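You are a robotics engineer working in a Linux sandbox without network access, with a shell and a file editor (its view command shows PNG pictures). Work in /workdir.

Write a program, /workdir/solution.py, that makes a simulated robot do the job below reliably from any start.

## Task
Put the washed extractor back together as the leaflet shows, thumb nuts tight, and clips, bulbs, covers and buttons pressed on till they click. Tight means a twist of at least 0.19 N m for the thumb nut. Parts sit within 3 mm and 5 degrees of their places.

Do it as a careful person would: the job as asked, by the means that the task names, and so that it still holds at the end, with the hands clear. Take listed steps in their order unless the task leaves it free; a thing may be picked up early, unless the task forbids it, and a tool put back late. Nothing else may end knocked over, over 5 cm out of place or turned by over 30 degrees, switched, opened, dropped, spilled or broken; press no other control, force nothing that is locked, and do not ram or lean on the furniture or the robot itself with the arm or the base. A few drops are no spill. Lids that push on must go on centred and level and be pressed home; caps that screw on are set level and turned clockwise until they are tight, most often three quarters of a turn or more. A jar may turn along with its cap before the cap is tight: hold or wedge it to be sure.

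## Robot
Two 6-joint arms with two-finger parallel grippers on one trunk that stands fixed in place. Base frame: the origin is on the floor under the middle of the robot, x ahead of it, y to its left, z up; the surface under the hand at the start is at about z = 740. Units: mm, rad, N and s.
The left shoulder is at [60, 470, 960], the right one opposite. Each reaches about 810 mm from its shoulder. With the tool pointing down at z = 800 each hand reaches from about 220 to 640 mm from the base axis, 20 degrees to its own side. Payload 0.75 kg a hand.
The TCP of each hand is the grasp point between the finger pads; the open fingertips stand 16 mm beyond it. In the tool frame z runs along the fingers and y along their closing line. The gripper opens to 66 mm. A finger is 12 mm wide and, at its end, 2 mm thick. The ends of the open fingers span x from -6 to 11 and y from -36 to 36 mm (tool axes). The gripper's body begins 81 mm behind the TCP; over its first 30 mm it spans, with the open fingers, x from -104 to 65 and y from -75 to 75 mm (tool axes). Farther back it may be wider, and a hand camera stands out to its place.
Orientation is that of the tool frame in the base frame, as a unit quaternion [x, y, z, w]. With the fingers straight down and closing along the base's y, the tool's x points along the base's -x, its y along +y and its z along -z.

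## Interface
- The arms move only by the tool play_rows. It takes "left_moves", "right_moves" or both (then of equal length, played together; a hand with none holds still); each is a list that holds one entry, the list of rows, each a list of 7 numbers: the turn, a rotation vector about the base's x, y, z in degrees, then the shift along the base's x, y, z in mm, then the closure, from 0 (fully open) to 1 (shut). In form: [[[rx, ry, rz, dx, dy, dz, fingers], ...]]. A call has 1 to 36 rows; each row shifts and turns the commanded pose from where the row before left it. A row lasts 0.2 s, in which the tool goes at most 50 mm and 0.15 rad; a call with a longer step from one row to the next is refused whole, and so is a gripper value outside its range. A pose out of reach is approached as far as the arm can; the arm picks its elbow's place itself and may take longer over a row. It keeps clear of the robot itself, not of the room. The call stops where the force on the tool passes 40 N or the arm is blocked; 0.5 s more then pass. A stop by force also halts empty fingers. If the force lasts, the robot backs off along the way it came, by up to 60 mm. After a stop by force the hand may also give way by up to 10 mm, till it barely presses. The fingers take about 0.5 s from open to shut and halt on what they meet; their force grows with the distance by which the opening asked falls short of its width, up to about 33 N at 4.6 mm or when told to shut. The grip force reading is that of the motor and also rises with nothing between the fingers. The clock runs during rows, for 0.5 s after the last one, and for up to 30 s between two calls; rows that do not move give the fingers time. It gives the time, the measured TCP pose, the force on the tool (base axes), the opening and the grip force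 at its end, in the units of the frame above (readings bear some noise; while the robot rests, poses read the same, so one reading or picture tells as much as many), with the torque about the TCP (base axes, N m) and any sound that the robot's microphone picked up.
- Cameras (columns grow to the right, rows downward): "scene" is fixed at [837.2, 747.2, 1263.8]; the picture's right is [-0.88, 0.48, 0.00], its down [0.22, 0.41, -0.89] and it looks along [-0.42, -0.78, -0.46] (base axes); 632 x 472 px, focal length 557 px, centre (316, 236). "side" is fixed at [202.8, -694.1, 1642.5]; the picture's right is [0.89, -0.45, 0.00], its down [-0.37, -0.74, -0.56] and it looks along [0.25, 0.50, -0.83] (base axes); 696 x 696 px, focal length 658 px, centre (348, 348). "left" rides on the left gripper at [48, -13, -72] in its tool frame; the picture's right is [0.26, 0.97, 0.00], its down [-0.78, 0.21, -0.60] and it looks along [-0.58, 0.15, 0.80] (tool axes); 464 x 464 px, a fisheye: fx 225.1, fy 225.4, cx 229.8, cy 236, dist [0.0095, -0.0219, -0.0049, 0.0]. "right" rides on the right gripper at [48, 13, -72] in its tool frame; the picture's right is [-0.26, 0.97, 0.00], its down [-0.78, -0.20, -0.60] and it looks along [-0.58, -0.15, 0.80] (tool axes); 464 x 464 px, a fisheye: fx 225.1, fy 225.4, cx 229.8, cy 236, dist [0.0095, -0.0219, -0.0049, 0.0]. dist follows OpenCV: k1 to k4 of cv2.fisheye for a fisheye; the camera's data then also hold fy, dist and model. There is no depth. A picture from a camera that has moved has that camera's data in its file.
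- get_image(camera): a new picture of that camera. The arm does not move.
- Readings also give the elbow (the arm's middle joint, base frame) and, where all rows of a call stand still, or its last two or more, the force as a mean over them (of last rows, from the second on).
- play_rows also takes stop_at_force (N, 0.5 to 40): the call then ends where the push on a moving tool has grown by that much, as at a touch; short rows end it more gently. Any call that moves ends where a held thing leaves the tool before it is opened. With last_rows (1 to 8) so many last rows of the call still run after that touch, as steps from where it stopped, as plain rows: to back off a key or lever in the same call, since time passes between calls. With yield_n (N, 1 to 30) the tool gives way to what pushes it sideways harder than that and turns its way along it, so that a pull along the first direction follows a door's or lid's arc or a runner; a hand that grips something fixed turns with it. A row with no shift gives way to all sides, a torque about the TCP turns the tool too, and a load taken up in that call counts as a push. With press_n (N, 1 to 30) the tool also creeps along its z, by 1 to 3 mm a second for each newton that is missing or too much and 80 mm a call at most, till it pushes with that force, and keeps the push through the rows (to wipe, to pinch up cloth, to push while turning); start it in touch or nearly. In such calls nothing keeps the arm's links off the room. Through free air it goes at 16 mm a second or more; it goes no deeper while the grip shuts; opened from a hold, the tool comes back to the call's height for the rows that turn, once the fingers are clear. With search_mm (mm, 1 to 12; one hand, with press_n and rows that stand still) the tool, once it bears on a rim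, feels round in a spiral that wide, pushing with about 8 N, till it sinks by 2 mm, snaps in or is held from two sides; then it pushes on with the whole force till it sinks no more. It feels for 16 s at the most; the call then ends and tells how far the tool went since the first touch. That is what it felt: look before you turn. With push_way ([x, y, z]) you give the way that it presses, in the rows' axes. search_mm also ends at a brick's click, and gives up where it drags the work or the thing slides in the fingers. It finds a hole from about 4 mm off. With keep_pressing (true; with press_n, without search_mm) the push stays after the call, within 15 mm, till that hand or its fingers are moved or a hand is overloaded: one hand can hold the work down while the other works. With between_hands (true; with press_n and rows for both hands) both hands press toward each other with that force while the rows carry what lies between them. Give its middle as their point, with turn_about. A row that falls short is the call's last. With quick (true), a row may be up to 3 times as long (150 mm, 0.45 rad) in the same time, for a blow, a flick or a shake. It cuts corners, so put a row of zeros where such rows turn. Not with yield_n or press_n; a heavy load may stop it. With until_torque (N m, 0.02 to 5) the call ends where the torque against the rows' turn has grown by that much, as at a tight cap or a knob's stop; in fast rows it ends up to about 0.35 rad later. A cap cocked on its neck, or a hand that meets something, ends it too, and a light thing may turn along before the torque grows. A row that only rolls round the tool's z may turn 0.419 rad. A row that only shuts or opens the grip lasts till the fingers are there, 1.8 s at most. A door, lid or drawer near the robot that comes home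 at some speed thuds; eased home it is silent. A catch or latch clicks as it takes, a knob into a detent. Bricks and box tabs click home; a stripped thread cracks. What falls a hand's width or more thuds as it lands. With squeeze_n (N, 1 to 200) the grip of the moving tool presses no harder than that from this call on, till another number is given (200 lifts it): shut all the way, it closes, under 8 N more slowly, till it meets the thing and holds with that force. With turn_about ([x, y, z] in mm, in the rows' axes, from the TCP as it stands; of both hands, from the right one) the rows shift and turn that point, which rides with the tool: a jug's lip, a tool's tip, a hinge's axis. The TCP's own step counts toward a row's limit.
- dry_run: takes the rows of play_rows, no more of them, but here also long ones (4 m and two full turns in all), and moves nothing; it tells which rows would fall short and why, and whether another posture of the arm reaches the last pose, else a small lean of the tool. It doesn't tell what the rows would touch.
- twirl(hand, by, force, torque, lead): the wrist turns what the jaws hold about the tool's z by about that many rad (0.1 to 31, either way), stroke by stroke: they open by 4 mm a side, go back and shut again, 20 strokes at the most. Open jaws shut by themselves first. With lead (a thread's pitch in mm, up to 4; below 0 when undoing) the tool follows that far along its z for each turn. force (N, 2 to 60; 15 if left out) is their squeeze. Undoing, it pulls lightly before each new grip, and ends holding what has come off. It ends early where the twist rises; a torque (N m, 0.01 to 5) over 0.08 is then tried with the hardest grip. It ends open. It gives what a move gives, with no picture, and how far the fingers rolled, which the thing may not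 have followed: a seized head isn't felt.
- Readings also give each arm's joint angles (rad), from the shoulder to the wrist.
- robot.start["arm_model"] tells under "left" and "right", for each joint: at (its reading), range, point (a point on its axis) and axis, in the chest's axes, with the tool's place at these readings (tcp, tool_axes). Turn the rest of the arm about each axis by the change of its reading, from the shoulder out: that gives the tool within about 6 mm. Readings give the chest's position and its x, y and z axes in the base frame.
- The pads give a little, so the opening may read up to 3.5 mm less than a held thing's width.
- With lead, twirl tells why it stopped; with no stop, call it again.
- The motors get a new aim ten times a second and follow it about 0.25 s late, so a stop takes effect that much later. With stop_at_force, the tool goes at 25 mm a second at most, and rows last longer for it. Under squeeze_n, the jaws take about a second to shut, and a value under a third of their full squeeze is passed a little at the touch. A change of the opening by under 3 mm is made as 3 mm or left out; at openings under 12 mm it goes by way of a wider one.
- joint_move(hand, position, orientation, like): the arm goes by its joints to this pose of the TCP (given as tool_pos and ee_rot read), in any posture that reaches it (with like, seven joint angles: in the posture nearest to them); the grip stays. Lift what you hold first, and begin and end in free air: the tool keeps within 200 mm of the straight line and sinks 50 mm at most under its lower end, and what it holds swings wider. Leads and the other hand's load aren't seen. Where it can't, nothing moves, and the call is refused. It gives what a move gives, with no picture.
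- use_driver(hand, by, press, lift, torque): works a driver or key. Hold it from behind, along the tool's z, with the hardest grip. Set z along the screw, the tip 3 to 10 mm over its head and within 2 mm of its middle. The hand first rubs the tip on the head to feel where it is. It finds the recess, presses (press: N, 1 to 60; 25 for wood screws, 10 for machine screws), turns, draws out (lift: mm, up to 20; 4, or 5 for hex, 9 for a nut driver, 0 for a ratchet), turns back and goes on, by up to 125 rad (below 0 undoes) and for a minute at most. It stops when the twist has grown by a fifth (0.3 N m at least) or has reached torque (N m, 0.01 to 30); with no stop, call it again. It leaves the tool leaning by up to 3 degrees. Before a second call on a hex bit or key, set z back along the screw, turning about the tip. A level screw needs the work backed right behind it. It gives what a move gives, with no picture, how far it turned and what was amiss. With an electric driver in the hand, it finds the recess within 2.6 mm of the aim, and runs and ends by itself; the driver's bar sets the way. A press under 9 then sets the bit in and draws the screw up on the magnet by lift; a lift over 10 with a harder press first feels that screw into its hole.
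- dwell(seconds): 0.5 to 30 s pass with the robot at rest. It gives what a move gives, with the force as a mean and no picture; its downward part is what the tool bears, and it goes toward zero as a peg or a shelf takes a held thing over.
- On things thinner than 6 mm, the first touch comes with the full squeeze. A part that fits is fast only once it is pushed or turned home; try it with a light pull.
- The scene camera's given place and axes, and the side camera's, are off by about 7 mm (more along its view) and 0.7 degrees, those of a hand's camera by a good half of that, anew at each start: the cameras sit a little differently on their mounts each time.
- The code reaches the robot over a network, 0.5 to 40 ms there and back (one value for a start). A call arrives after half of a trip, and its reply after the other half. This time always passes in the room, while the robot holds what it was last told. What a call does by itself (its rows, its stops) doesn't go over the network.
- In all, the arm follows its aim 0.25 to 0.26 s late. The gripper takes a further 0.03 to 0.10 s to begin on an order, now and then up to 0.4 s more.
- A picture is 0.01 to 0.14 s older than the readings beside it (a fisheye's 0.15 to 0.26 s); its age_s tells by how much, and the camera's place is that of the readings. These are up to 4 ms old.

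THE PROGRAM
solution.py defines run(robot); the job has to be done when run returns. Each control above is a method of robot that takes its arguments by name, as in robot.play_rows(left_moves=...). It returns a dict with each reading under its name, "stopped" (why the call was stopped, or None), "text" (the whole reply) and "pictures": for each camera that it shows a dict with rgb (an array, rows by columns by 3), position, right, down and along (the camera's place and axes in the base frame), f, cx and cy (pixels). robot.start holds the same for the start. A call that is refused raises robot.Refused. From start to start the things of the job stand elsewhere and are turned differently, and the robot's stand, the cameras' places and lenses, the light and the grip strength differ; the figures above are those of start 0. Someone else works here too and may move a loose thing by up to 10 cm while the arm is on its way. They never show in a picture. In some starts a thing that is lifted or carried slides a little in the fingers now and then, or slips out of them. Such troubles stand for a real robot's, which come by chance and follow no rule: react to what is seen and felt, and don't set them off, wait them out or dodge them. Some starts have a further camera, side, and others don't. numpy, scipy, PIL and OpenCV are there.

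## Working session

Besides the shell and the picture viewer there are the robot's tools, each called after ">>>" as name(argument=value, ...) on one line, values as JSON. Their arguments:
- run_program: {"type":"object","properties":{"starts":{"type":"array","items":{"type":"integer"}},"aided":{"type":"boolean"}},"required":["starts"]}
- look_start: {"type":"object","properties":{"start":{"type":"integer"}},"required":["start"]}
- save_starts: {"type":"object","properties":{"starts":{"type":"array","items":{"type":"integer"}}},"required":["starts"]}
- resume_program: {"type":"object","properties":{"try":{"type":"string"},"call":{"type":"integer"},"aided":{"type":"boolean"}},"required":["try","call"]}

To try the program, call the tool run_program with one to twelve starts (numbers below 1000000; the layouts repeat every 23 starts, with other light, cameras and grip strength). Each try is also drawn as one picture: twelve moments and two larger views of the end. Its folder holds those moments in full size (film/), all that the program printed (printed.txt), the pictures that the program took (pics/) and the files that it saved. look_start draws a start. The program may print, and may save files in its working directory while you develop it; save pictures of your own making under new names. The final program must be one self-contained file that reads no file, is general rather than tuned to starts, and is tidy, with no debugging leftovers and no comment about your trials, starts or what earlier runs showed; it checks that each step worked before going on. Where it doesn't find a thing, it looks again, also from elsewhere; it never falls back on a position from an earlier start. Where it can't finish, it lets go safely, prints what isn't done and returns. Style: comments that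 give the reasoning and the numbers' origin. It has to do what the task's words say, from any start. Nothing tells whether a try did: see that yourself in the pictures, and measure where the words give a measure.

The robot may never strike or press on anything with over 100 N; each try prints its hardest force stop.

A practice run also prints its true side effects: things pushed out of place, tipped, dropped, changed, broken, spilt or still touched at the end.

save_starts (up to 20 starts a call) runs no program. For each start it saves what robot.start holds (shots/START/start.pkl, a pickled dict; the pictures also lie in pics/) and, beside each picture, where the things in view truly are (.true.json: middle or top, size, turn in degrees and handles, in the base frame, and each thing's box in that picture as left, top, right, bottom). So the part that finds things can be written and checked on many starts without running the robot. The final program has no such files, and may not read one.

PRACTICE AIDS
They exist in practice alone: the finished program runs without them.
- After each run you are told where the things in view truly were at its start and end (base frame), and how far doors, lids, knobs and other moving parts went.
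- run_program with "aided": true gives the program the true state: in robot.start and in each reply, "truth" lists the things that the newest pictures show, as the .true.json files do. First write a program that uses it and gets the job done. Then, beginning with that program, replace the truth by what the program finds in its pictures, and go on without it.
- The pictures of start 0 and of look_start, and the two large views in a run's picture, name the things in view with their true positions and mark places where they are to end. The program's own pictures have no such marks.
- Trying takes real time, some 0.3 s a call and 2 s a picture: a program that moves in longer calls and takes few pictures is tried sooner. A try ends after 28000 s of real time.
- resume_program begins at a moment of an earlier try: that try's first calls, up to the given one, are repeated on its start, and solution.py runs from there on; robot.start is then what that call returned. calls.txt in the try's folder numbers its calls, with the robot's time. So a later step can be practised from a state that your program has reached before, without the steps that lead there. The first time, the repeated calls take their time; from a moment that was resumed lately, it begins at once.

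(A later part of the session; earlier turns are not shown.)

```bash
cd /workdir; cat src/65_scene.py src/70_plan.py
```

```text
# ----------------------------------------------------------------------------------------------
# What stands where
# ----------------------------------------------------------------------------------------------

LEAFLET = [Box(40, 200, 0, 308, x=40)]  # leaning back by 26 degrees, with its prop behind it
TRAY_RIM = 15.0
HOLES = [Cylinder(54.4, -36, 99, *FAN), Box(31.8, 18.9, -18, 99, *POCKET)] + [Box(36, 57, -33, 99, *well) for well in WELLS]
FITTINGS = ([Cylinder(3, 0, 14, *p) for p in STUDS] + [Cylinder(3, 0, 11, *p) for p in (*PEGS, *DISCS.values())]
            + [Cylinder(r, 0, h, *p) for p in SOCKETS for r, h in ((10.5, 9), (17.5, 4))])


def find_leaflet(pictures, body):
    """Its foot is a light line against its own shadow, some way behind the body."""
    x, y, yaw = (a.reshape(-1, 1, 1) for a in np.meshgrid(np.arange(150, 330, 4), np.arange(-80, 81, 40), np.arange(-24, 25, 2) * DEG))
    back = np.concatenate([np.cos(yaw), np.sin(yaw), 0 * yaw], 2)
    foot = np.concatenate([body[0, 3] + x, body[1, 3] + y, TABLE + 0 * x], 2)
    P = (foot + np.linspace(-195, 195, 14)[:, None] * np.cross(UP, back)).reshape(-1, 3)
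    step, total, count = 4 * np.repeat(back[:, 0], 14, 0), np.zeros(len(P)), np.zeros(len(P))
    for picture in pictures:
        if norm(picture.pose[:2, 3] - body[:2, 3]) < 250:
            pale, shown = np.log(picture.pale() + 15), picture.sees(P, [(BODY, body)])
            behind, before = (picture.sample(pale, picture.pixels(P + s * step)) for s in (1, -1))
            total, count = total + shown * np.clip(behind - before, -0.2, 0.2), count + shown
    best = (total / (count + 1)).reshape(-1, 14).sum(1).argmax()
    return pose(rot_z(yaw[best, 0, 0]) @ rot_y(26 * DEG), foot[best, 0])


class Ground:
    """The table seen from above, each spot from the picture that shows it best: the trays, and
    where it is flat."""
    STEP = 4.0

    def __init__(self, pictures, things):
        self.grid = level_grid((180, -760), (860, 760), TABLE + TRAY_FLOOR, self.STEP)
        P = self.grid.reshape(-1, 3)
        blur, colour = np.full(len(P), np.inf), np.zeros((len(P), 3), np.float32)
        for picture in pictures:
            d = picture.pose[:3, 3] - P
            own = (d * d).sum(1) / d[:, 2]
            better = np.flatnonzero(own < blur)
            better = better[picture.sees(P[better], things)]
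            blur[better], colour[better] = own[better], picture.sample(picture.raw, picture.pixels(P[better])) / picture.cast
        red, green, blue = cv2.split(cv2.blur(colour.reshape(self.grid.shape), (2, 2)) + 1)
        teal = (green > 1.11 * red) & (np.abs(blue / green - 1.03) < 0.1) & (green > 60)
        grey = (np.abs(red / green - 1) < 0.06) & (np.abs(blue / green - 1) < 0.09) & (green > 60) & (green < 185)
        self.trays = []
        for outline in cv2.findContours(cv2.morphologyEx(teal.astype(np.uint8), cv2.MORPH_OPEN, np.ones((2, 2))), cv2.RETR_EXTERNAL, cv2.CHAIN_APPROX_SIMPLE)[0]:
            middle, size, turn = cv2.minAreaRect(outline)
            half = np.array(size) * self.STEP / 2
            if 90 < half.min() < 150 and 140 < half.max() < 200:
                self.trays.append((half, pose(rot_z(turn * DEG), [*(P[0, :2] + np.array(middle) * self.STEP), TABLE])))
        self.floor = np.where(grey.ravel(), TABLE, np.nan)
        for half, T in self.trays:
            off = Box(*half, 0, 0).beside(apply(inverse(T), P))
            self.floor[off < 6] = np.nan
            self.floor[off < -12] = TABLE + TRAY_FLOOR
        self.floor = self.floor.reshape(teal.shape)

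    def solids(self):
        """The trays' rims and floors."""
        return [([Box(4, half[1], 0, TRAY_RIM, x=s * (half[0] - 4)) for s in (-1, 1)]
                 + [Box(half[0], 4, 0, TRAY_RIM, y=s * (half[1] - 4)) for s in (-1, 1)], T) for half, T in self.trays]

    def floor_at(self, P):
        column, row = np.round((P[:, :2] - self.grid[0, 0, :2]) / self.STEP).astype(int).T
        return self.floor[row.clip(0, self.floor.shape[0] - 1), column.clip(0, self.floor.shape[1] - 1)]


def look_at_all(picture, kinds, things):
    """Sightings in the middle of a picture, their merits lowered where they are far or seen aslant."""
    eye, ray = picture.pose[:3, 3], picture.pose[:3, :3] @ picture.ray((232, 140))
    sightings = detect(picture, kinds, eye + ray * (TABLE - eye[2]) / min(ray[2], -0.6), 260, things)
    for sighting in sightings:
        d = eye - sighting.middle
        sighting.merit *= min(1, 300 / norm(d)) * min(1, 1.2 * d[2] / norm(d))
    return sightings


def overlap(a, b):
    """Whether two sightings claim the same room."""
    big, little = sorted((a, b), key=lambda s: -s.kind.radius)
    inner = apply(inverse(big.pose), little.middle[None])
    return distance(big.kind.solids[:1], inner * [1, 1, 0] + big.kind.solids[0].high * UP)[0] < 0.6 * little.kind.radius


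def pool(sightings, wanted, known=()):
    """The likeliest parts, so many of each kind. A sighting gains by others that agree with it."""
    def worth(sighting):
        same = sorted((s.merit for s in sightings if s.kind is sighting.kind and norm(s.middle - sighting.middle) < 7), reverse=True)
        return sighting.merit + 0.15 * sum(same[:3]) + 0.15 * (sighting.kind.radius > 40)

    found = []
    for sighting in sorted((s for s in sightings if s.merit > 0.4), key=worth, reverse=True):
        if sum(s.kind is sighting.kind for s in found) < wanted.get(sighting.kind, 0) and not any(overlap(sighting, s) for s in (*found, *known)):
            found.append(sighting)
    return found


# ----------------------------------------------------------------------------------------------
# Grips, and the room that they need
# ----------------------------------------------------------------------------------------------

PAD = np.array([4.0, 0.0, 12.0])  # the point of the tool that is brought onto a part's axis
TILTS = (0, 8, 15, 21, 27, 32, 36, 40, 44, 48, 52, -10, -20, -28, -35)
STEEP = (40, 45, 50, 55, 60, 65)  # a lying part is stood up by leaning the hand the other way
ALL_ROUND = range(0, 360, 15)
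# How a standing part is gripped: the lowest fingertip's height over its foot, and the width
# between the pads for each heading of the hand in the part's frame.
TAB = {90: 8, 270: 8, 0: 36, 180: 36}
GRIPS = {kind: (tip, width if isinstance(width, dict) else dict.fromkeys(ALL_ROUND, width)) for kind, tip, width in (
    (IMPELLER, 7, 22), (GUARD, 8, 22), (CHARCOAL, 12, TAB), (GREASE, 10, {90: 8, 270: 8, 0: 44, 180: 44}), (CUP, 22, {0: 33, 180: 33}),
    (NUT, 4, 24.6), (CLIP, 8, 15.6), (BULB, 14, 16), (COVER, 15, 43), *((b, 7, 20) for b in BUTTONS.values()))}
HOLLOWS = {IMPELLER: [Cylinder(41, 3, 99)]}
ROBOT_BASE = [Box(180, 700, 0, 880)]  # the hand is kept out of this by the arm's own control


def edge_points(corners, pairs, step):
    return np.vstack([np.linspace(corners[a], corners[b], int(norm(corners[a] - corners[b]) / step) + 2) for a, b in pairs])


def box_points(low, high, step):
    axes = [np.linspace(a, b, int((b - a) / step) + 2) for a, b in zip(low, high)]
    return np.stack(np.meshgrid(*axes), -1).reshape(-1, 3)


FINGER_POINTS = np.vstack([edge_points(BLADE, ((0, 1), (2, 3), (0, 4), (1, 6), (2, 5), (3, 7), (5, 8)), 6), KNUCKLE])
# The gripper's body fills its given bounds only as a cross: the rail, a housing, the camera.
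HAND_POINTS = np.vstack([box_points((-24, -75, -111), (24, 75, -77), 14), box_points((-104, -24, -130), (-45, 24, -91), 14),
                         *(np.linspace((x, -25, z), (x, 25, z), 7) for x, z in ((45, -75), (56, -68), (66, -77), (58, -90)))])


@functools.cache
def hand_cloud(opening):
    """Points on the gripper, and the room that each should have: more the farther it is from the tips."""
    points = np.vstack([*both_fingers(FINGER_POINTS, opening), HAND_POINTS])
    return points, 1.5 + 0.04 * np.linalg.norm(points - [4, 0, 16], axis=1).clip(0, 100) * (points[:, 2] < 8)


def is_lying(T):
    return abs(T[2, 2]) < 0.5


def tilt_of(T):
    """In degrees; above 0 the camera is on the hand's lower side."""
    return np.degrees(np.arctan2(-T[2, 0], -T[2, 2]))


@functools.cache
def grasp(kind, heading, tilt):
    """The tool's pose in the frame of a standing part."""
    R = tool_axes(heading * DEG, tilt * DEG)
    drop = -((BLADE[:2] - PAD) @ R[2]).min()
    return pose(R, (GRIPS[kind][0] + drop if kind is not BULB else 19.5) * UP - R @ PAD)


class Grip:
    """A tool pose on a part. Two grips have the same key if the part sits alike in the fingers.
    Askew, the pads turn the part as they close; lift is how far over its place it is let go."""

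    def __init__(self, key, tool, width, cost=0.0, askew=0.0, lift=0.0):
        self.key, self.tool, self.width, self.cost, self.askew, self.lift = key, tool, width, cost, askew, lift
        self.opening = None


def grips(kind, T, picking, lifts):
    """Every way to have a part at T in the hand."""
    if not is_lying(T):
        for (heading, width), lift in itertools.product(GRIPS[kind][1].items(), lifts):
            ends = kind in (CHARCOAL, GREASE) and heading % 180 == 0  # a tab's ends give a poor hold on its turn
            for tilt in TILTS if kind is not BULB else {*TILTS, *STEEP, *(-a for a in STEEP)}:
                yield Grip((tilt, heading % 180) if kind.period else tilt, raised(T @ grasp(kind, heading, tilt), lift), width,
                           12 * ends + lift, lift=lift)
        return
    middle, axis = apply(T, (0, 0, 19.5 if kind is BULB else kind.height / 2)), np.arctan2(T[1, 2], T[0, 2])
    for askew in (0, 15, -15, 30, -30, 45, -45) if picking else (0,):
        for sense in (1, -1):
            for key in (*STEEP, 63, 70, 80, 90, 100, 108, 114, 117, 120, 124, 128, 135):  # the tilt once the part stands
                R = tool_axes(axis + askew * DEG + (sense < 0) * np.pi, sense * (key - 90) * DEG)
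                yield Grip(sense * key, pose(R, middle - R @ PAD), 2 * kind.radius, abs(askew), askew * DEG)
            for tilt in (*TILTS, 24) if abs(askew) < 20 else ():  # by its two ends, only to bring it nearer
                R = tool_axes(axis + askew * DEG + sense * np.pi / 2, tilt * DEG)
                yield Grip((tilt, sense), pose(R, apply(T, (0, 0, kind.height / 2)) - R @ PAD), kind.height, 15 + abs(askew), askew * DEG)


def room(obstacles, P, wanted, cap=8.0, enough=0.0):
    """How much more room than wanted the tightest of the points has, up to a cap."""
    least = min(cap, 3 * (P[:, 2] - TABLE - wanted).min() + 2)
    for solids, hollows, back, origin, radius, top in obstacles:
        near = (P[:, 2] - wanted - cap < origin[2] + top) & (np.abs(P[:, :2] - origin[:2]).max(1) - wanted - cap < radius)
        if near.any():
            inside = apply(back, P[near])
            d = distance(solids, inside)
            least = min(least, ((np.maximum(d, -distance(hollows, inside)) if hollows else d) - wanted[near]).min())
            if least < enough:
                break
    return least


def strain(arm, T):
    """What a tool pose costs by the arm's posture, also 25 mm higher; None if it can't be taken."""
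    if norm(arm.kin.wrist(T)) > arm.kin.upper + arm.kin.fore:
        return None
    spare = min(arm.kin.spare(T), arm.kin.spare(raised(T, 25)))
    if spare < 0:
        return None
    q, tilt = arm.kin.solve(T) / DEG, tilt_of(T)
    grazing = max(0, tilt - 27)  # the camera then sees the work nearly edge on
    return (abs(tilt) + grazing + 0.6 * max(0, 40 - spare) + 6 * max(0, 10 - spare) + 0.04 * abs(q[5]) + 0.05 * abs(q[3])
            + 0.5 * max(0, 28 - q[4]))


def tightness(obstacles, grip):
    """What a grip costs by what stands round it and over it, and the opening to come and go with."""
    width = grip.width / np.cos(grip.askew) + 14 * abs(np.tan(grip.askew))
    for play, share, cost in ((14, 1.0, 0), (8, 0.4, 60)):  # with a poorer margin where it has to be
        opening = min(FULL_OPENING, round(width + play))
        points, wanted = hand_cloud(opening)
        least = room(obstacles, apply(grip.tool, points), share * wanted)
        if least >= 0:
            least = min(least, room(obstacles, apply(raised(grip.tool, 30), points), share * wanted))
        if least >= 0:
            return cost + 3 * (8 - least), opening
    return np.inf, None


class Options:
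    """An arm's grips on a part at one pose, by key. The costly check for room is made on demand."""

    def __init__(self, arm, kind, T, obstacles, picking=False, lifts=(0,), weight=1.0):
        self.obstacles, self.by_key, self.checked = obstacles, {}, {}
        for grip in grips(kind, T, picking, lifts):
            cost = strain(arm, grip.tool)
            if cost is not None:
                cost += 60 * sum(norm(gap(failed, grip.tool) * [1, 1, 1, 90, 90, 90]) < 35 for failed in arm.failed)
                grip.cost = weight * (grip.cost + cost)
                self.by_key.setdefault(grip.key, []).append(grip)
        for some in self.by_key.values():
            some.sort(key=lambda grip: grip.cost)
        self.bound = {key: some[0].cost for key, some in self.by_key.items()}

    def best(self, key):
        if key not in self.checked:
            best = None
            for grip in self.by_key[key]:
                if best and grip.cost >= best.cost:
                    break
                more, grip.opening = tightness(self.obstacles, grip)
                grip.cost += more
                best = cheapest([best, grip]) if grip.opening else best
            self.checked[key] = best
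        return self.checked[key]

    def easiest(self):
        best = None
        for key in sorted(self.bound, key=self.bound.get):
            if not best or self.bound[key] < best.cost:
                best = cheapest([best, self.best(key)])
        return best


def cheapest(things):
    return min(filter(None, things), key=lambda thing: thing.cost, default=None)


def cost_of(thing):
    return thing.cost if thing else np.inf
```

```bash
cd /workdir; cat src/72_planner.py src/75_steps.py
```

```text
# ----------------------------------------------------------------------------------------------
# Planning: which arm takes a part, with which grip, and where it is set down on the way
# ----------------------------------------------------------------------------------------------

class Scene:
    """All that is known to stand on the table. Fitted parts have their poses in the body's frame."""

    def __init__(self, body, leaflet, ground):
        self.body, self.leaflet, self.ground = body, leaflet, ground
        self.loose, self.fitted = [], []

    def parts(self, skip=None):
        return ([(p.kind, p.pose) for p in self.loose if p is not skip]
                + [(p.kind, self.body @ p.pose) for p in self.fitted if p is not skip])

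    def missing(self):
        counts = {kind: count - sum(k is kind for k, _ in self.parts()) for kind, count in COUNTS.items()}
        return {kind: count for kind, count in counts.items() if count > 0}

    def covers(self, skip=None):
        """What can hide the body from a camera."""
        return [(kind.solids, T) for kind, T in self.parts(skip)]

    def things(self, skip=None):
        """What can hide a part from a camera."""
        return [(BODY, self.body), (LEAFLET, self.leaflet)] + self.covers(skip)

    def floor(self, P):
        """The height of the flat surface under each point; NaN where none is known."""
        own = apply(inverse(self.body), P * [1, 1, 0]) * [1, 1, 0]
        off = BODY[0].beside(own)
        return np.where(off > 2, self.ground.floor_at(P), np.where((off < -2) & (distance(HOLES, own) > 1), self.body[2, 3], np.nan))

    def flat_spots(self):
        P = level_grid((250, -600), (740, 600), 0, 10).reshape(-1, 3)
        P[:, 2] = np.where(BODY[0].beside(apply(inverse(self.body), P)) < 0, self.body[2, 3], self.ground.floor_at(P))
        return P[np.isfinite(P[:, 2])]

    def bears(self, spot, kind):
        """Whether the part would stand firm there; a large one may bridge an opening of the body."""
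        if kind.radius < 40:
            return bool(np.all(self.floor(circle(*spot, 0.6 * kind.radius + 8 + 10 * (kind is BULB))[:, :3]) == spot[2]))
        ring = circle(0, 0, 0, 47, 10)[:, :3]
        ring = ring[self.floor(spot + ring) == spot[2]]
        return len(ring) > 0 and (ring @ circle(0, 0, 0, 1)[:, :3].T).max(0).min() > 20

    def obstacles(self, skip=None, more=()):
        """Solids, the hollows in them, the inverse of their pose, their radius and their top."""
        out = [(BODY, HOLES, self.body, 215, 0), (FITTINGS, [], self.body, 215, 14), (LEAFLET, [], self.leaflet, 400, 300),
               (ROBOT_BASE, [], pose(), 700, 880)]
        out += [(solids, [], T, 215, TRAY_RIM) for solids, T in self.ground.solids()]
        out += [(kind.solids, HOLLOWS.get(kind, []), T, kind.radius + kind.height * is_lying(T), kind.height + 10 * is_lying(T))
                for kind, T in (*self.parts(skip), *more)]
        return [(solids, hollows, inverse(T), T[:3, 3], radius, top) for solids, hollows, T, radius, top in out]


class Move:
    """One arm picks a part up and brings it to a goal: its seat, or a resting place on the way."""

    def __init__(self, arm, pick, place, goal, seat=None):
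        self.arm, self.pick, self.place, self.goal, self.seat = arm, pick, place, goal, seat
        self.cost = pick.cost + place.cost


def match(arm, picks, places, goal):
    """The cheapest move with the same hold at both ends, or None."""
    best, bounds = None, {key: picks.bound[key] + places.bound[key] for key in picks.bound if key in places.bound}
    for key in sorted(bounds, key=bounds.get):
        if bounds[key] < cost_of(best) and picks.best(key) and places.best(key):
            best = cheapest([best, Move(arm, picks.best(key), places.best(key), goal)])
    return best


class Planner:
    """The moves that bring one part to one seat. Fitting it is finer work than picking it up, so
    the hand's posture counts double there."""
    DETOUR = 60  # what it costs to set a part down on the way

    def __init__(self, scene, arms, part, seat):
        self.scene, self.arms, self.part, self.kind, self.goal = scene, arms, part, part.kind, scene.body @ seat.at(seat.depth)
        self.picks = {arm: Options(arm, self.kind, part.pose, scene.obstacles(), picking=True) for arm in arms}
        self.places = {arm: self.options_at(arm, self.goal, lifts=seat.lifts, weight=2) for arm in arms}
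        self.direct = cheapest(match(arm, self.picks[arm], self.places[arm], self.goal) for arm in arms)
        if self.direct:
            self.direct.seat = seat
        ends = sum(cost_of(cheapest(options[arm].easiest() for arm in arms)) for options in (self.picks, self.places))
        self.estimate = min(cost_of(self.direct), ends + self.DETOUR + 40)

    def options_at(self, arm, T, **how):
        return Options(arm, self.kind, T, self.scene.obstacles(self.part, [(self.kind, T)]), **how)

    def move(self):
        """The first move, or None."""
        return self.direct if cost_of(self.direct) <= self.estimate else cheapest([self.direct, self.relayed()])

    def resting_places(self):
        """Poses in which the part can wait, the likeliest to serve first."""
        kind, scene, out = self.kind, self.scene, []
        givers, takers = ([arm for arm in self.arms if options[arm].easiest()] for options in (self.picks, self.places))
        if not takers or not givers:
            return
        spots, obstacles = scene.flat_spots(), scene.obstacles(self.part)
        far = sum(np.min([np.maximum(np.hypot(*(spots - arm.kin.shoulder)[:, :2].T), 540) for arm in arms], 0) ** 3 for arms in (givers, takers))
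        far = far + 2e4 * np.hypot(*(spots - self.goal[:3, 3])[:, :2].T) + 1e6 * np.maximum(320 - spots[:, 0], 0)  # the table ends near the robot
        outline = np.vstack([kind.rims[::2, :3], [0, 0, 0], 0.5 * kind.rims[::4, :3]])
        for spot in spots[np.argsort(far)[:2500]]:
            if any(norm(spot - taken) < 22 for taken in out) or not scene.bears(spot, kind):
                continue
            for yaw in np.arange(0, 360 if kind is BULB else 180 if kind.period else 1, 30 if kind is BULB else 15) * DEG + yaw_of(scene.body):
                T = lying(kind, spot, yaw, spot[2]) if kind is BULB else pose(rot_z(yaw), spot)
                P = apply(T, outline)
                P[:, 2] = np.maximum(P[:, 2], spot[2] + 6)
                if room(obstacles, P, np.full(len(P), 5.0), 0) >= 0:
                    out.append(spot)
                    yield T

    def relayed(self):
        """The first of two moves by way of a resting place, or None."""
        best, served = None, 0
        for T in itertools.islice(self.resting_places(), 250):
            there = {arm: self.options_at(arm, T) for arm in self.arms}
            second = cheapest(match(arm, there[arm], self.places[arm], self.goal) for arm in self.arms)
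            first = second and cheapest(match(arm, self.picks[arm], there[arm], T) for arm in self.arms)
            if first:
                first.cost += second.cost + self.DETOUR
                best, served = cheapest([best, first]), served + 1
                if served > 12:
                    break
        return best


def choose(scene, arms, seats):
    """The part and the move to go on with, sharing out like parts at the least cost; or None."""
    parts = [part for part in scene.loose if part.kind is seats[0].kind]
    plans = {(part, seat): Planner(scene, arms, part, seat) for part in parts for seat in seats}
    shares = [list(zip(some, order)) for some in itertools.permutations(parts, min(len(parts), len(seats)))
              for order in itertools.permutations(seats)]
    for share in sorted(shares, key=lambda share: sum(min(plans[pair].estimate, 999) for pair in share)):
        for pair in sorted(share, key=lambda pair: plans[pair].estimate):
            if plans[pair].move:
                return pair[0], plans[pair].move
    return None


def second_grip(scene, arms, part, seat):
    """The easiest grip on a part that stands in its seat, as a move that goes nowhere; or None."""
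    found = {arm: Options(arm, part.kind, part.pose, scene.obstacles()).easiest() for arm in arms}
    return cheapest(Move(arm, grip, grip, part.pose, seat) for arm, grip in found.items() if grip)


class Sweep:
    """The headings (degrees) between which an arm can turn a nut with one tilt of the hand."""
    OPENING = 36

    def __init__(self, arm, tilt, headings, cost):
        self.arm, self.tilt, self.high, self.low = arm, tilt, headings[-1], headings[0]
        self.cost = cost + 3000 / (self.high - self.low)  # short strokes are many strokes


def sweeps(arm, tilt, ends, obstacles):
    """Every stretch of headings over which the hand can hold a nut at both ends of its way."""
    bearing, (points, wanted), run = arm.kin.bearing(ends[0][:3, 3]) / DEG, hand_cloud(Sweep.OPENING), []
    for heading in bearing + np.arange(-120, 121, 7.5):
        tools = [pose(rot_z(heading * DEG), T[:3, 3]) @ grasp(NUT, 0, tilt) for T in ends]
        costs = [strain(arm, T) for T in tools]
        if None in costs or room(obstacles, apply(tools[-1], points), 0.7 * wanted) < 0:
            run = []
            continue
        run.append((heading, max(costs)))
        for first in range(len(run) - 4):
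            yield Sweep(arm, tilt, [h for h, _ in run[first:]], max(cost for _, cost in run[first:]))


def best_sweep(scene, arms, nut, seat):
    ends, obstacles = [scene.body @ seat.at(z) for z in (seat.rest, seat.depth)], scene.obstacles(nut)
    return cheapest(sweep for arm in arms for tilt in TILTS if tilt >= 0 for sweep in sweeps(arm, tilt, ends, obstacles))

# ----------------------------------------------------------------------------------------------
# The leaflet's steps
# ----------------------------------------------------------------------------------------------

class Seat:
    """Where a part belongs in the body's frame, and the heights of its foot: it meets what guides
    it at `mouth`, its own weight takes it down to `rest`, and it ends at `depth`. A part that is
    well guided may be let go higher by one of the `lifts`."""

    def __init__(self, kind, place, mouth, rest, depth=None, lifts=(0,)):
        self.kind, self.place, self.mouth, self.rest, self.lifts = kind, np.array(place), mouth, rest, lifts
        self.depth = rest if depth is None else depth

    def at(self, z):
        return pose(p=(*self.place, z))


STEPS = [[Seat(IMPELLER, FAN, 0, -36, lifts=(0, 8, 16))],
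         [Seat(NUT, FAN, -6, -12.5, -18.5)],
         [Seat(GUARD, FAN, 14, 0)],
         [Seat(NUT, stud, 14, 9, 3) for stud in STUDS],
         [Seat(CHARCOAL, well, 0, -32.5, lifts=(0, 10, 20)) for well in WELLS],
         [Seat(GREASE, well, 0, -7) for well in WELLS],
         [Seat(CLIP, peg, 11, 1, 0) for peg in PEGS],
         [Seat(BULB, socket, 9, 1, 0) for socket in SOCKETS],
         [Seat(COVER, socket, 6, 1, 0) for socket in SOCKETS],
         [Seat(CUP, POCKET, 0, -18)],
         *([Seat(BUTTONS[colour], disc, 11, 1, 0)] for colour, disc in DISCS.items())]
CLICKING = (CLIP, BULB, COVER, *BUTTONS.values())
```

```bash
cd /workdir; cat src/80_carry.py
```

```text
# ----------------------------------------------------------------------------------------------
# Handling one part
# ----------------------------------------------------------------------------------------------

class Setback(Exception):
    """Something didn't work out; the hands are empty and the step can be planned anew."""


class GiveUp(Exception):
    """The job can't be finished."""


class Carry:
    """One move of a part: picked up, brought along, and set down or put into its seat."""

    def __init__(self, job, part, move):
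        self.job, self.scene, self.part, self.kind = job, job.scene, part, part.kind
        self.move, self.arm, self.seat = move, move.arm, move.seat
        self.body = job.scene.body  # as this arm sees it, which makes up for the errors of its readings
        self.hold = None  # the part's pose in the tool frame

    # ---- taking

    def find(self):
        """Look for the loose part where it was last seen, and round about."""
        part, picture, things = self.part, self.arm.look(), self.scene.things(self.part)
        seen = fit_resting(picture, self.kind, part.pose, things, (10, 6, 4, 3, 2))
        if seen.merit < 0.6:
            others = [p for p in self.scene.loose if p is not part and p.kind is self.kind]
            near = [s for s in detect(picture, [self.kind], part.middle, 160, things) if not any(overlap(s, p) for p in others)]
            seen = max([seen, *near], key=lambda s: s.merit)
        before, now = part.pose, aligned(self.kind, seen.pose, part.pose)
        note(self.arm, picture, "find", (self.kind, seen.pose), merit=seen.merit, moved=gap(before, now))
        if seen.merit < 0.35:
            self.arm.failed.append(self.move.pick.tool)
            self.job.lose(part, part.middle, "isn't where it was")
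        part.pose = now
        if norm(gap(before, now) * [1, 1, 1, 60, 60, 60]) > 12:
            raise Setback(f"the {self.kind.name} has moved")

    def pick(self):
        arm, part, grip = self.arm, self.part, self.move.pick
        aim = inverse(part.pose) @ grip.tool
        arm.preset(grip.opening)
        self.job.travel(arm, raised(grip.tool, 75))
        self.find()
        arm.line(raised(part.pose @ aim, 28))
        arm.settle(raised(part.pose @ aim, 28), PAD, 3.0, 1)
        self.find()
        self.close_on(part.pose @ aim)
        self.taken_at = arm.pose
        arm.line(raised(arm.pose, 26))
        self.check_hold()

    def take_again(self):
        """Grip the part where it stands in its seat."""
        arm, grip = self.arm, self.move.pick
        aim = inverse(self.part.pose) @ grip.tool
        arm.preset(grip.opening)
        self.job.travel(arm, raised(grip.tool, 35))
        self.inspect(self.seat.rest)
        arm.steer(raised(self.part.pose @ aim, 15), PAD)
        self.close_on(self.part.pose @ aim)

    def close_on(self, tool):
        arm, grip = self.arm, self.move.pick
        arm.steer(tool, PAD)
        arm.settle(tool, PAD, 1.0, 3)
        straightened = turned(self.part.pose, rot_z(grip.askew), apply(tool, PAD))
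        self.hold = inverse(tool) @ straightened
        self.hold[[0, 2], 3] = (inverse(arm.pose) @ straightened)[[0, 2], 3]  # the pads centre it along y
        missed = norm(apply(tool, PAD) - apply(arm.pose, PAD))
        if missed < 5:
            arm.shut()
        note(arm, None, "grip", off=gap(tool, arm.pose), missed=missed, width=arm.width, want=grip.width, force=arm.reply[arm.name + "_grip_force"])
        if missed >= 5 or not -5 < arm.width - grip.width < 2:  # the pads give by up to 3.5 mm
            arm.failed.append(grip.tool)
            self.let_go(grip.opening)
            raise Setback(f"no good grip on the {self.kind.name}")

    def check_hold(self):
        if self.arm.width < 0.5 * self.move.pick.width:
            self.job.lose(self.part, apply(self.arm.pose, PAD), "slipped out")

    def let_go(self, opening):
        self.arm.open(opening)
        self.arm.line(raised(self.arm.pose, 35))

    # ---- carrying

    def bring(self, tool):
        self.job.travel(self.arm, tool, apply(self.hold, self.kind.rims[::3, :3]), self.part)
        self.check_hold()

    def look(self):
        """The part's pose in the fingers and the body's, from one picture. The part can slide
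        between the pads and pivot about their closing line, but hardly otherwise."""
        picture, kind = self.arm.look(), self.kind
        guess, edges = picture.tool @ self.hold, kind.edges(picture, (), kind not in (COVER, GUARD, GREASE))
        fit = Fit(picture, guess, edges, (6, 4, 3, 2, 2), guess, [2, 0.7, 2, 0.7 * DEG, 1.5 * DEG, 1 * DEG], picture.tool[:3, :3])
        seen = inverse(picture.tool) @ fit.pose
        note(self.arm, picture, "sight", (kind, fit.pose), held=fit.support, slid=np.r_[(seen - self.hold)[:3, 3], to_rotvec(seen[:3, :3] @ self.hold[:3, :3].T)], w=self.arm.width)
        self.hold = seen
        if self.seat:
            self.body = self.job.see_body(picture, [(kind.solids, fit.pose)] + self.scene.covers(self.part))

    def set_down(self, tool, goal, opening):
        """Leave the part at a resting place."""
        arm, middle = self.arm, (0, 0, self.kind.height / 2)
        self.bring(raised(tool, 30))
        self.look()
        tool = shifted(tool, apply(goal, middle) - apply(tool @ self.hold, middle))
        arm.steer(raised(tool, 8), PAD)
        arm.steer(raised(tool, -1), PAD)
        arm.settle(raised(tool, -1), PAD, 1.5, 1)
        note(arm, None, "rest", off=gap(tool, arm.pose))
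        self.check_hold()
        self.part.pose = shifted(goal, (apply(arm.pose @ self.hold, middle) - apply(goal, middle)) * [1, 1, 0])
        self.let_go(opening)

    # ---- fitting

    def tool_at(self, z):
        return aligned(self.kind, self.body @ self.seat.at(z), self.move.place.tool @ self.hold) @ inverse(self.hold)

    def offset(self):
        """The foot's offset from the seat's axis and its height over the top face, by the readings."""
        return (inverse(self.body @ self.seat.at(0)) @ self.arm.pose @ self.hold)[:3, 3]

    def aim(self, z, within=None, tries=0):
        self.arm.steer(self.tool_at(z), self.hold[:3, 3])
        self.arm.settle(self.tool_at(z), self.hold[:3, 3], within, tries)
        self.check_hold()

    def lower(self, depth):
        """Go down step by step, steering; gives the height at which the part stops."""
        z = self.offset()[2]
        while z > depth + 1.5:
            before = z
            self.aim(max(z - 8, depth - 2))
            z = self.offset()[2]
            note(self.arm, None, "lower", at=self.offset())
            if z > before - 1.5:
                break
        return z

    def offer(self):
        """From over the seat, put the part in; tells whether it went in."""
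        arm, seat = self.arm, self.seat
        depth = seat.rest + self.move.place.lift
        self.aim(seat.mouth + 13, 2.0, 2)
        self.look()
        self.aim(seat.mouth + 3, 0.8, 4)
        note(arm, None, "offered", at=self.offset())
        if self.lower(depth) > depth + 2:
            arm.press(8, search=3)
            arm.ease()
            self.check_hold()
            note(arm, None, "searched", at=self.offset())
            if self.offset()[2] < seat.mouth - 3:
                self.lower(depth)
        off = self.offset()
        return -4 < off[2] - depth < 2.5 and norm(off[:2]) < 4.5

    def insert(self):
        self.bring(self.tool_at(self.seat.mouth + 30))
        self.look()
        self.arm.sounds = ""
        if not any(self.offer() for _ in range(3)):
            self.arm.failed.append(self.move.place.tool)
            return False
        return True

    @property
    def clicked(self):
        return self.arm.sounds.rfind("snap") > self.arm.sounds.rfind("pop")

    def press_home(self):
        """Push fits take up to 30 N."""
        for force in (25, 30):
            if not self.clicked:
                self.arm.press(force)
                note(self.arm, None, "pressed", at=self.offset(), F=self.arm.force, w=self.arm.width)
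        self.arm.ease()

    def inspect(self, z):
        """See the part in its seat, at about this height; gives its offset as offset() does."""
        picture, kind, seat = self.arm.look(), self.kind, self.seat
        self.body = self.job.see_body(picture, [(kind.solids, self.body @ seat.at(z))] + self.scene.covers(self.part))
        guess = self.body @ seat.at(z)
        edges = kind.edges(picture, [(BODY, self.body)] if z >= 0 else [], kind not in (COVER, GUARD, GREASE))
        fit = Fit(picture, guess, edges, (10, 6, 4, 3, 2), guess, [0.5, 0.5, 5, 0.01, 0.01, 0.02])
        off = (inverse(self.body @ seat.at(0)) @ fit.pose)[:3, 3]
        note(self.arm, picture, "inspect", (kind, fit.pose), self.body, at=off, want=float(z), sup=fit.support, truth=guess)
        self.part.pose = guess
        return off


class Screwing(Carry):
    """Turning a thumb nut down, stroke by stroke. Its thread has a pitch of 1 mm."""

    def __init__(self, job, nut, sweep, seat):
        super().__init__(job, nut, Move(sweep.arm, Grip(0, None, 0), Grip(0, None, 0), None, seat))
        self.sweep, self.z, self.heading = sweep, seat.rest, sweep.high
        self.hold = inverse(grasp(NUT, 0, sweep.tilt))

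    def tool(self, heading, z):
        return pose(rot_z(heading * DEG), apply(self.body, (*self.seat.place, z))) @ inverse(self.hold)

    def turn_to(self, heading, push=0.0):
        count = int(abs(heading - self.heading) / 8) + 2
        self.arm.follow([self.tool(h, self.z - push) for h in np.linspace(self.heading, heading, count)[1:]])
        self.heading = heading

    def stroke(self, high, low):
        """Clockwise from one heading to another; gives the twist that is left at the end."""
        arm = self.arm
        self.turn_to(high)
        arm.settle(self.tool(high, self.z), PAD, 0.8, 2)
        before = self.offset()
        arm.shut()
        start = self.twist()
        self.z = max(self.seat.depth, self.z - (high - low) / 360)
        self.turn_to(low, 1.5)
        note(arm, None, "stroke", by=high - low, before=before, after=self.offset(), start=start, twist=self.twist(), F=arm.force, w=arm.width, truth=self.part.pose)
        arm.open(Sweep.OPENING, 2)

    def twist(self):
        arm = self.arm
        lever = (arm.pose[:3, 3] - apply(self.body, (*self.seat.place, 0))) / 1000
        return arm.reply[arm.name + "_wrist_torque"][2] + np.cross(lever, arm.force)[2]

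    def tighten(self):
        arm, sweep, seat = self.arm, self.sweep, self.seat
        arm.preset(Sweep.OPENING)
        self.job.travel(arm, raised(self.tool(sweep.high, self.z), 35))
        self.inspect(self.z)
        arm.steer(raised(self.tool(sweep.high, self.z), 15), PAD)
        arm.steer(self.tool(sweep.high, self.z), PAD)
        middle, done = (sweep.high + sweep.low) / 2, 0.0
        while done < 7 * 360:
            half = min(sweep.high - middle, max(22.5, (5.6 * 360 - done) / 2))
            self.stroke(middle + half, middle - half)
            if (done + 2 * half) // 500 > done // 500:
                self.inspect(self.z)
            done += 2 * half
        self.let_go(Sweep.OPENING)
        self.inspect(seat.depth)
```

```bash
cd /workdir; cat src/90_job.py; cat dev/harness.py dev/ds.py dev/extract.py dev/notes.py tools/ev.sh
```

```text
# ----------------------------------------------------------------------------------------------
# The job
# ----------------------------------------------------------------------------------------------

CRUISE = TABLE + BODY_HEIGHT + 62  # over the lamp covers, with room for the arm's sag
NO_LOAD = np.zeros((0, 3))


def route(arm, goal, points, obstacles):
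    """Up, across over everything and down again; nearer to the shoulder if the leaflet is in the way."""
    def lifted(T, back=0):
        T = shifted(T, -back * toward(arm.kin.bearing(T[:3, 3])))
        return arm.within_reach(raised(T, max(0, CRUISE - apply(T, points)[:, 2].min())), 2)

    def upright(T):
        return lifted(pose(tool_axes(heading_of(T), 0), arm.kin.shoulder + arm.kin.wrist(T) - arm.kin.hand * UP))

    best, start = None, arm.pose
    for straighten, back in itertools.product((False, True), (0, 50, 110, 180)):
        ends = [lifted(start, back), lifted(goal, back)]
        stops = [lifted(start), ends[0], *map(upright, ends[:2 * straighten]), ends[1], lifted(goal)]
        across = [lifted(T) for A, B in zip(stops, stops[1:]) if norm(gap(A, B)) > 0.01 for T in arm.kin.swing(A, B)]
        flaws = sum((arm.kin.solve(T)[4] < 10 * DEG) + (room(obstacles, apply(T, points), np.full(len(points), 12.0), 0) < 0) for T in across)
        if best is None or flaws < best[0]:
            best = flaws, arm.kin.straight(start, stops[0], 35) + across + arm.kin.straight(stops[-1], goal, 35)
        if not flaws:
            break
    return best[1]


class Job:
    def __init__(self, robot):
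        self.robot, self.scene = robot, None
        self.arms = [Arm(robot, name) for name in ("left", "right")]
        self.to_do = [list(seats) for seats in STEPS]
        self.lost_at = None

    # ---- moving about

    def travel(self, arm, goal, load=NO_LOAD, skip=None):
        for other in self.arms:
            if other is not arm and norm(gap(other.pose, other.parking)[:3]) > 40:
                self.travel(other, other.parking)
        points = np.vstack([hand_cloud(max(round(arm.width), 30))[0], load])
        arm.follow(route(arm, arm.within_reach(goal, 0), points, self.scene.obstacles(skip)))

    # ---- looking

    def look_round(self):
        body = locate_body(self.arms, self.robot)
        if body is None:
            raise GiveUp("the extractor isn't to be seen")
        pictures, body = survey(self.arms, body)
        leaflet = find_leaflet(pictures, body)
        things = [(BODY, body), (LEAFLET, leaflet)]
        self.scene = Scene(body, leaflet, Ground(pictures, things))
        self.scene.loose = pool([s for picture in pictures for s in look_at_all(picture, COUNTS, things)], COUNTS)

    def see_body(self, picture, things):
        """The body's pose in a picture. It may have been pushed along, so the scene follows."""
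        scene = self.scene
        fit = fit_body(picture, scene.body, [3] * 3 + [0.4 * DEG] * 3, (7, 4, 3, 2, 2), things)
        if fit.support < 0.55:
            wide = search_body(picture, [scene.body], things)
            fit = wide if wide.support > fit.support + 0.15 else fit
        off = gap(scene.body, fit.pose)
        note(None, None, "body", sup=fit.support, n=fit.count, off=off)
        if fit.support > 0.6:
            scene.body = scene.body @ small(0.5 * off * [1, 1, 0, 0, 0, 1])
        return fit.pose

    def lose(self, part, place, how):
        self.scene.loose.remove(part)
        self.lost_at = place
        raise Setback(f"the {part.kind.name} {how}")

    def search(self):
        """Look for the missing parts from spot to spot, first where one was lost."""
        scene = self.scene
        centre = scene.body[:3, 3] if self.lost_at is None else self.lost_at
        spots = sorted(level_grid((330, -560), (640, 561), TABLE + 150, 140).reshape(-1, 3), key=lambda p: norm((p - centre)[:2]))
        for spot in [np.array([*centre[:2], TABLE + 150])] + spots:
            if not scene.missing():
                return
            arm = min(self.arms, key=lambda arm: norm(spot - arm.kin.shoulder))
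            arm.preset(FULL_OPENING)
            tilt = np.interp(norm((spot - arm.kin.shoulder)[:2]), (500, 700), (0, 25)) * DEG
            self.travel(arm, arm.within_reach(pose(tool_axes(arm.kin.bearing(spot), tilt), spot)))
            picture = arm.look()
            found = pool(look_at_all(picture, scene.missing(), scene.things()), scene.missing(), scene.loose)
            note(arm, picture, "search", found and (found[0].kind, found[0].pose), found=[(s.kind.name, s.pose[:3, 3].round().tolist(), round(float(s.merit), 2)) for s in found])
            scene.loose += found

    # ---- working

    def advance(self, seats):
        """One move toward filling these seats."""
        if self.scene.missing():
            self.search()
        chosen = choose(self.scene, self.arms, seats)
        if not chosen:
            raise GiveUp(f"no {seats[0].kind.name} is in sight and in reach")
        part, move = chosen
        note(move.arm, None, "MOVE", (part.kind, None), at=part.pose[:3, 3], tilts=np.array([tilt_of(move.pick.tool), tilt_of(move.place.tool)]), cost=move.cost, to="seat" if move.seat else move.goal[:3, 3])
        carry, home = Carry(self, part, move), part.pose
        carry.pick()
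        if not move.seat:
            return carry.set_down(move.place.tool, move.goal, move.place.opening)
        if not carry.insert():
            carry.set_down(carry.taken_at, part.pose, move.pick.opening)
            raise Setback(f"the {part.kind.name} doesn't go in")
        self.make_fast(carry)
        self.scene.loose.remove(part)
        self.scene.fitted.append(Sighting(part.kind, move.seat.at(move.seat.depth), 1.0))
        seats.remove(move.seat)

    def make_fast(self, carry):
        """Press home or tighten a part that is in its seat, let go of it and look at it."""
        part, seat = carry.part, carry.seat
        for attempt in range(4):
            if part.kind in CLICKING and (attempt or part.kind is not BULB):
                carry.press_home()
            carry.let_go(carry.move.place.opening)
            carry.inspect(seat.rest)
            if part.kind not in CLICKING or carry.clicked:
                break
            move = second_grip(self.scene, self.arms, part, seat)
            if not move or attempt == 3:
                raise GiveUp(f"the {part.kind.name} doesn't click")
            note(move.arm, None, "AGAIN", tilt=tilt_of(move.pick.tool))
            carry = Carry(self, part, move)
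            carry.arm.sounds = ""
            carry.take_again()
            if attempt:
                carry.arm.failed.append(move.pick.tool)
                carry.insert()
        if part.kind is NUT:
            sweep = best_sweep(self.scene, self.arms, part, seat)
            if not sweep:
                raise GiveUp("there is no room to turn the thumb nut")
            note(sweep.arm, None, "SWEEP", tilt=sweep.tilt, by=sweep.high - sweep.low, cost=sweep.cost)
            Screwing(self, part, sweep, seat).tighten()

    def fill(self, seats):
        for _ in range(8 * len(seats)):
            try:
                self.advance(seats)
            except Setback as reason:
                print("trying again:", reason)
                note(None, None, "SETBACK", why=reason)
            if not seats:
                return
        raise GiveUp(f"too many setbacks with the {seats[0].kind.name}")

    def stand_clear(self):
        for arm in self.arms:
            if self.scene:
                self.travel(arm, arm.parking)


def run(robot):
    job = Job(robot)
    try:
        job.look_round()
        for seats in job.to_do:
            job.fill(seats)
        print("the extractor is together")
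    except GiveUp as reason:
        print(f"stopped: {reason}; not done:", ", ".join(seat.kind.name for seats in job.to_do for seat in seats))
    job.stand_clear()
"""dev only: notes, overlays, checkpoints"""
import os; os.environ['OPENBLAS_NUM_THREADS']='1'
import sys,pickle,glob,time,traceback,itertools; sys.path.insert(0,'/workdir/dev')
import main
from main import *
from rec import Rec
cv2.setNumThreads(1); np.set_printoptions(precision=1,suppress=True,linewidth=220)
S=dict(robot=None,f=None,n=0,base=0)
def fmt(v):
    if isinstance(v,np.ndarray):
        if v.shape==(6,): v=v/[1,1,1,DEG,DEG,DEG]
        return '['+' '.join(f'{x:.1f}' for x in v.ravel())+']'
    return f'{v:.2f}' if isinstance(v,(float,np.floating)) else str(v)
def log(*a):
    if not S['f']: S['f']=open('notes.txt','w')
    r=S['robot']; print(f"{r.n+S['base']} t{r.t:.0f}",*a,file=S['f'],flush=True)
def note(arm,picture,tag,part=None,body_pose=None,**kw):
    if 'truth' in kw:
        T=kw.pop('truth'); r=S['robot']
        if r.truth is not None:
            if picture is None: r.get_image(camera=arm.name)
            c=[t for t in r.truth if norm(np.array(t['centre'][:2])-T[:2,3])<14 and (not part or part[0].name.split()[-1] in t['name']) and (part or 'nut' in t['name'])]
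            kw['true']=' '.join(f"{t['centre']} y{t.get('yaw')} t{t.get('tilt')}".replace('.0','').replace(', ',',') for t in c)
    log(arm.name[0] if arm else '-',tag,part[0].name if part else '',' '.join(f'{k}={fmt(v)}' for k,v in kw.items()))
    if picture is not None:
        im=cv2.resize(picture.raw[...,::-1],None,fx=2,fy=2,interpolation=cv2.INTER_CUBIC)
        def dots(P,col):
            if len(P):
                for u in picture.pixels(P[:,:3]): cv2.circle(im,tuple(((u+.5)*2-.5).round().astype(int)),1,col,-1)
        if part and part[1] is not None:
            for E,t in part[0].edges(picture)(part[1]): dots(apply(part[1],E[:,:3]),(0,0,255))
        if body_pose is not None:
            P=apply(body_pose,TOP_EDGES[:,:3]); dots(P[picture.sees(P)],(0,200,0))
        os.makedirs('o',exist_ok=True); cv2.imwrite(f"o/{S['robot'].n+S['base']:04d}_{tag}.jpg",im)
main.note=note; main.print=lambda *a:None
class Rec2(Rec):
    def __getattr__(s,name):
        call=Rec.__getattr__(s,name)
        def c(**kw):
            r=call(**kw)
            if name!='get_image':
                ex=[l for l in r['text'].split('\n') if l.strip() and not l.startswith(('time_s','left_','right_','chest','left joints','right joints','stops so far'))]
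                if ex: log('   >',' | '.join(ex).replace('; the commanded pose is now the measured one','').replace(' tool went since the first touch','')[:300])
            return r
        return c
def wrap_robot(robot):
    S['robot']=Rec2(robot); return S['robot']
KINDS={k.name:k for k in COUNTS}
class P(pickle.Pickler):
    def persistent_id(s,o):
        if isinstance(o,Kind): return ('kind',o.name)
        if isinstance(o,Rec): return ('robot',)
        if isinstance(o,Seat): return ('seat',[x for st in STEPS for x in st].index(o))
class U(pickle.Unpickler):
    def persistent_load(s,i): return KINDS[i[1]] if i[0]=='kind' else S['robot'] if i[0]=='robot' else [x for st in STEPS for x in st][i[1]]
def save(job,tag):
    n=S['robot'].n+S['base']; os.makedirs('ck',exist_ok=True)
    with open(f'ck/{n}.pkl','wb') as f: P(f).dump(job)
    log('== checkpoint',tag)
def restore(run,n):
    S['base']=n; return U(open(f'/workdir/runs/{run}/ck/{n}.pkl','rb')).load()
def full(robot,job=None):
    """the whole job, going on after a step that fails"""
    if job is None:
        robot=wrap_robot(robot); job=Job(robot); job.look_round(); sc=job.scene
        log('survey',len(sc.loose),sc.body[:2,3].round(),[(p.kind.name,p.pose[:2,3].round().tolist(),round(float(p.merit),2)) for p in sc.loose if p.merit<.6],[k.name for k in sc.missing()])
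    sc=job.scene; bad=[]
    for seats in job.to_do:
        if not seats: continue
        save(job,seats[0].kind.name)
        try: job.fill(seats)
        except Exception as e:
            log('FAILED',e if isinstance(e,GiveUp) else traceback.format_exc()); bad.append(str(e)[:60])
            for a in job.arms:
                if a.closure==1: a.open(min(66,a.width+12)); a.line(raised(a.pose,35))
            for s in seats:
                P=[p for p in sc.loose if p.kind is s.kind]
                if P: sc.loose.remove(min(P,key=lambda p:norm(p.pose[:3,3]-(sc.body@s.at(0))[:3,3])))
                sc.fitted.append(Sighting(s.kind,s.at(s.depth),1))
            seats.clear()
    save(job,'end'); job.stand_clear(); log('END',bad); print('END',bad)
"""the extracted looks with their truth"""
import sys; sys.path.insert(0,'/workdir/dev')
from harness import *
import collections
NAME={'impeller':'fan impeller','guard':'fan guard','clip':'filter clip','bulb':'plug-in bulb'}
def items(tag,pat='014',kinds=None):
    for f in sorted(glob.glob(f'/workdir/data/{pat}*/*.pkl'),key=lambda f:(f.split('/')[-2],int(os.path.basename(f)[:-4]))):
        key=f+'.tag'
        if f not in INDEX: d=U(open(f,'rb')).load(); INDEX[f]=(d['tag'],d.get('kind') and d['kind'].name)
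        t,k=INDEX[f]
        if t!=tag or (kinds and k not in kinds): continue
        d=U(open(f,'rb')).load(); d['id']=f.split('start')[1][:-4]; yield d
    pickle.dump(INDEX,open('/workdir/data/index','wb'))
INDEX=pickle.load(open('/workdir/data/index','rb')) if os.path.exists('/workdir/data/index') else {}
def true_body(d):
    b=[t for t in d['truth'] if 'extractor' in t['name']]
    return pose(rot_z(b[0]['yaw']*DEG),[*b[0]['centre'][:2],792.3]) if b else None
def true_part(d,near,B=None,within=25):
    """the truth entry nearest to a base-frame point; its centre is carried into the frame in which the body is at B"""
    c=[t for t in d['truth'] if t['name']==NAME.get(d['kind'].name,d['kind'].name)]
    M=B@inverse(true_body(d)) if B is not None else np.eye(4)
    c=[(norm(apply(M,t['centre'])-near),i) for i,t in enumerate(c) for _ in [0]] and sorted(((norm(apply(M,t['centre'])-near),t) for t in c),key=lambda x:x[0])
    if not c or c[0][0]>within: return None
    return dict(c[0][1],at=apply(M,c[0][1]['centre']))
def overlay(pic,parts,crop=None,scale=2,text=''):
    im=cv2.resize(pic.raw[...,::-1],None,fx=scale,fy=scale,interpolation=cv2.INTER_CUBIC)
    for (k,T),col in zip(parts,[(0,0,255),(0,255,0),(255,0,0)]*9):
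        for E,t in k.edges(pic)(T):
            if len(E):
                for u in pic.pixels(apply(T,E[:,:3])): cv2.circle(im,tuple(((u+.5)*scale-.5).round().astype(int)),1,col,-1)
    if crop:
        k,T=parts[0]; u=(pic.pixels(apply(T,[(0,0,k.height/2)]))[0]*scale).astype(int); h=crop*scale//2
        im=np.pad(im,((h,h),(h,h),(0,0)))[max(u[1],0):u[1]+2*h,max(u[0],0):u[0]+2*h].copy()
    cv2.putText(im,text,(5,20),0,.6,(0,0,255),2); return im
sys.path.insert(0,'/workdir/tools'); from mont import mont
"""replay a run with the code it ran with and save the inputs of each look: python extract.py RUN [maxcall]"""
import sys,os; sys.path.insert(0,'/workdir/dev')
import harness as H
from harness import *
run=sys.argv[1]; top=int(sys.argv[2]) if len(sys.argv)>2 else 9999
class Stream:
    Refused=RuntimeError
    def __init__(s,run,skip):
        s.f=open(f'/workdir/runs/{run}/log.pkl','rb'); s.start=pickle.load(s.f)[2]; s.n=0; s.t=0; s.truth=None
        for _ in range(skip): s.next()
    def next(s):
        try: e=pickle.load(s.f)
        except EOFError: raise SystemExit
        s.n+=1; s.truth=e[2].get('truth') or s.truth
        if s.n>top: raise SystemExit
        return e
    def __getattr__(s,name):
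        def call(**kw):
            e=s.next(); assert e[0]==name,(s.n,name,e[0]); return e[2]
        return call
n0=min(int(os.path.basename(f)[:-4]) for f in glob.glob(f'/workdir/runs/{run}/ck/*.pkl'))
R=Stream(run,n0); S['robot']=R; job=restore(run,n0); S['base']=0
os.makedirs(f'/workdir/data/{run}',exist_ok=True); os.chdir(f'/workdir/data/{run}'); S['f']=open('/dev/null','w'); H.save=lambda *a:None
last={}
def note(arm,picture,tag,part=None,body_pose=None,**kw):
    if 'truth' in kw and picture is None and R.truth is not None: R.get_image()
    if tag in('find','sight','inspect','search'):
        c=last.get('c'); d=dict(n=R.n,tag=tag,arm=arm.name,picture=picture,mount=arm.mount,truth=R.truth,body=job.scene.body,leaflet=job.scene.leaflet,result=part and part[1],width=arm.width)
        if tag!='search': d.update(kind=c.kind,hold=last['hold'],before=last['pose'],parts=job.scene.parts(c.part),seat=c.seat,seen_body=c.body)
        else: d.update(parts=job.scene.parts())
        with open(f'{R.n}.pkl','wb') as f: P(f).dump(d)
main.note=note
for name in('find','look','inspect'):
    def wrapit(fn):
        def g(self,*a): last.update(c=self,hold=None if self.hold is None else self.hold.copy(),pose=self.part.pose.copy()); return fn(self,*a)
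        return g
    setattr(Carry,name,wrapit(getattr(Carry,name)))
full(R,job)
import re,glob,numpy as np
def parse(run):
    out=[]
    for l in open(f'/workdir/runs/{run}/notes.txt'):
        m=re.match(r'(\d+) t(\d+) +(\S+) +(\S+)(.*)',l)
        if not m: continue
        rest=m[5]; name=re.split(r' \w+=',rest+' x=')[0].strip(); d=dict(n=int(m[1]),t=int(m[2]),arm=m[3],tag=m[4],name=name,line=l.strip(),run=run)
        for k,v in re.findall(r'(\w+)=(\[[^\]]*\]|\S+)',rest):
            try: d[k]=np.array([float(x) for x in re.split('[ ,]+',v.strip('[]'))]) if v[0]=='[' else float(v)
            except: d[k]=v
        out.append(d)
    return out
def runs(p): return sorted((g.split('/')[-2] for g in glob.glob(f'/workdir/runs/{p}*/notes.txt')),key=lambda r:int(r.split('start')[1]))
#!/bin/bash
# ev.sh RUN from to : compact notes between call numbers
awk -v a=$2 -v b=$3 '$1+0>=a && $1+0<=b && $1 ~ /^[0-9]+$/' /workdir/runs/$1/notes.txt | grep -v -e checkpoint | sed 's/stopped in row \([0-9]*\) ([a-z]* hand): it sank.*/sank/; s/ force=.*//; s/-0\.0\b/0/g; s/\.0\b//g; s/  */ /g; s/ thumb / /; s/ filter//' | cut -d' ' -f1,3- | awk '{ if ($3=="lower") {printf "%s", (l? "":$1" lower") substr($0,index($0,"at=")+3); l=1} else {if(l) print ""; l=0; print substr($0,1,200)} }'
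```

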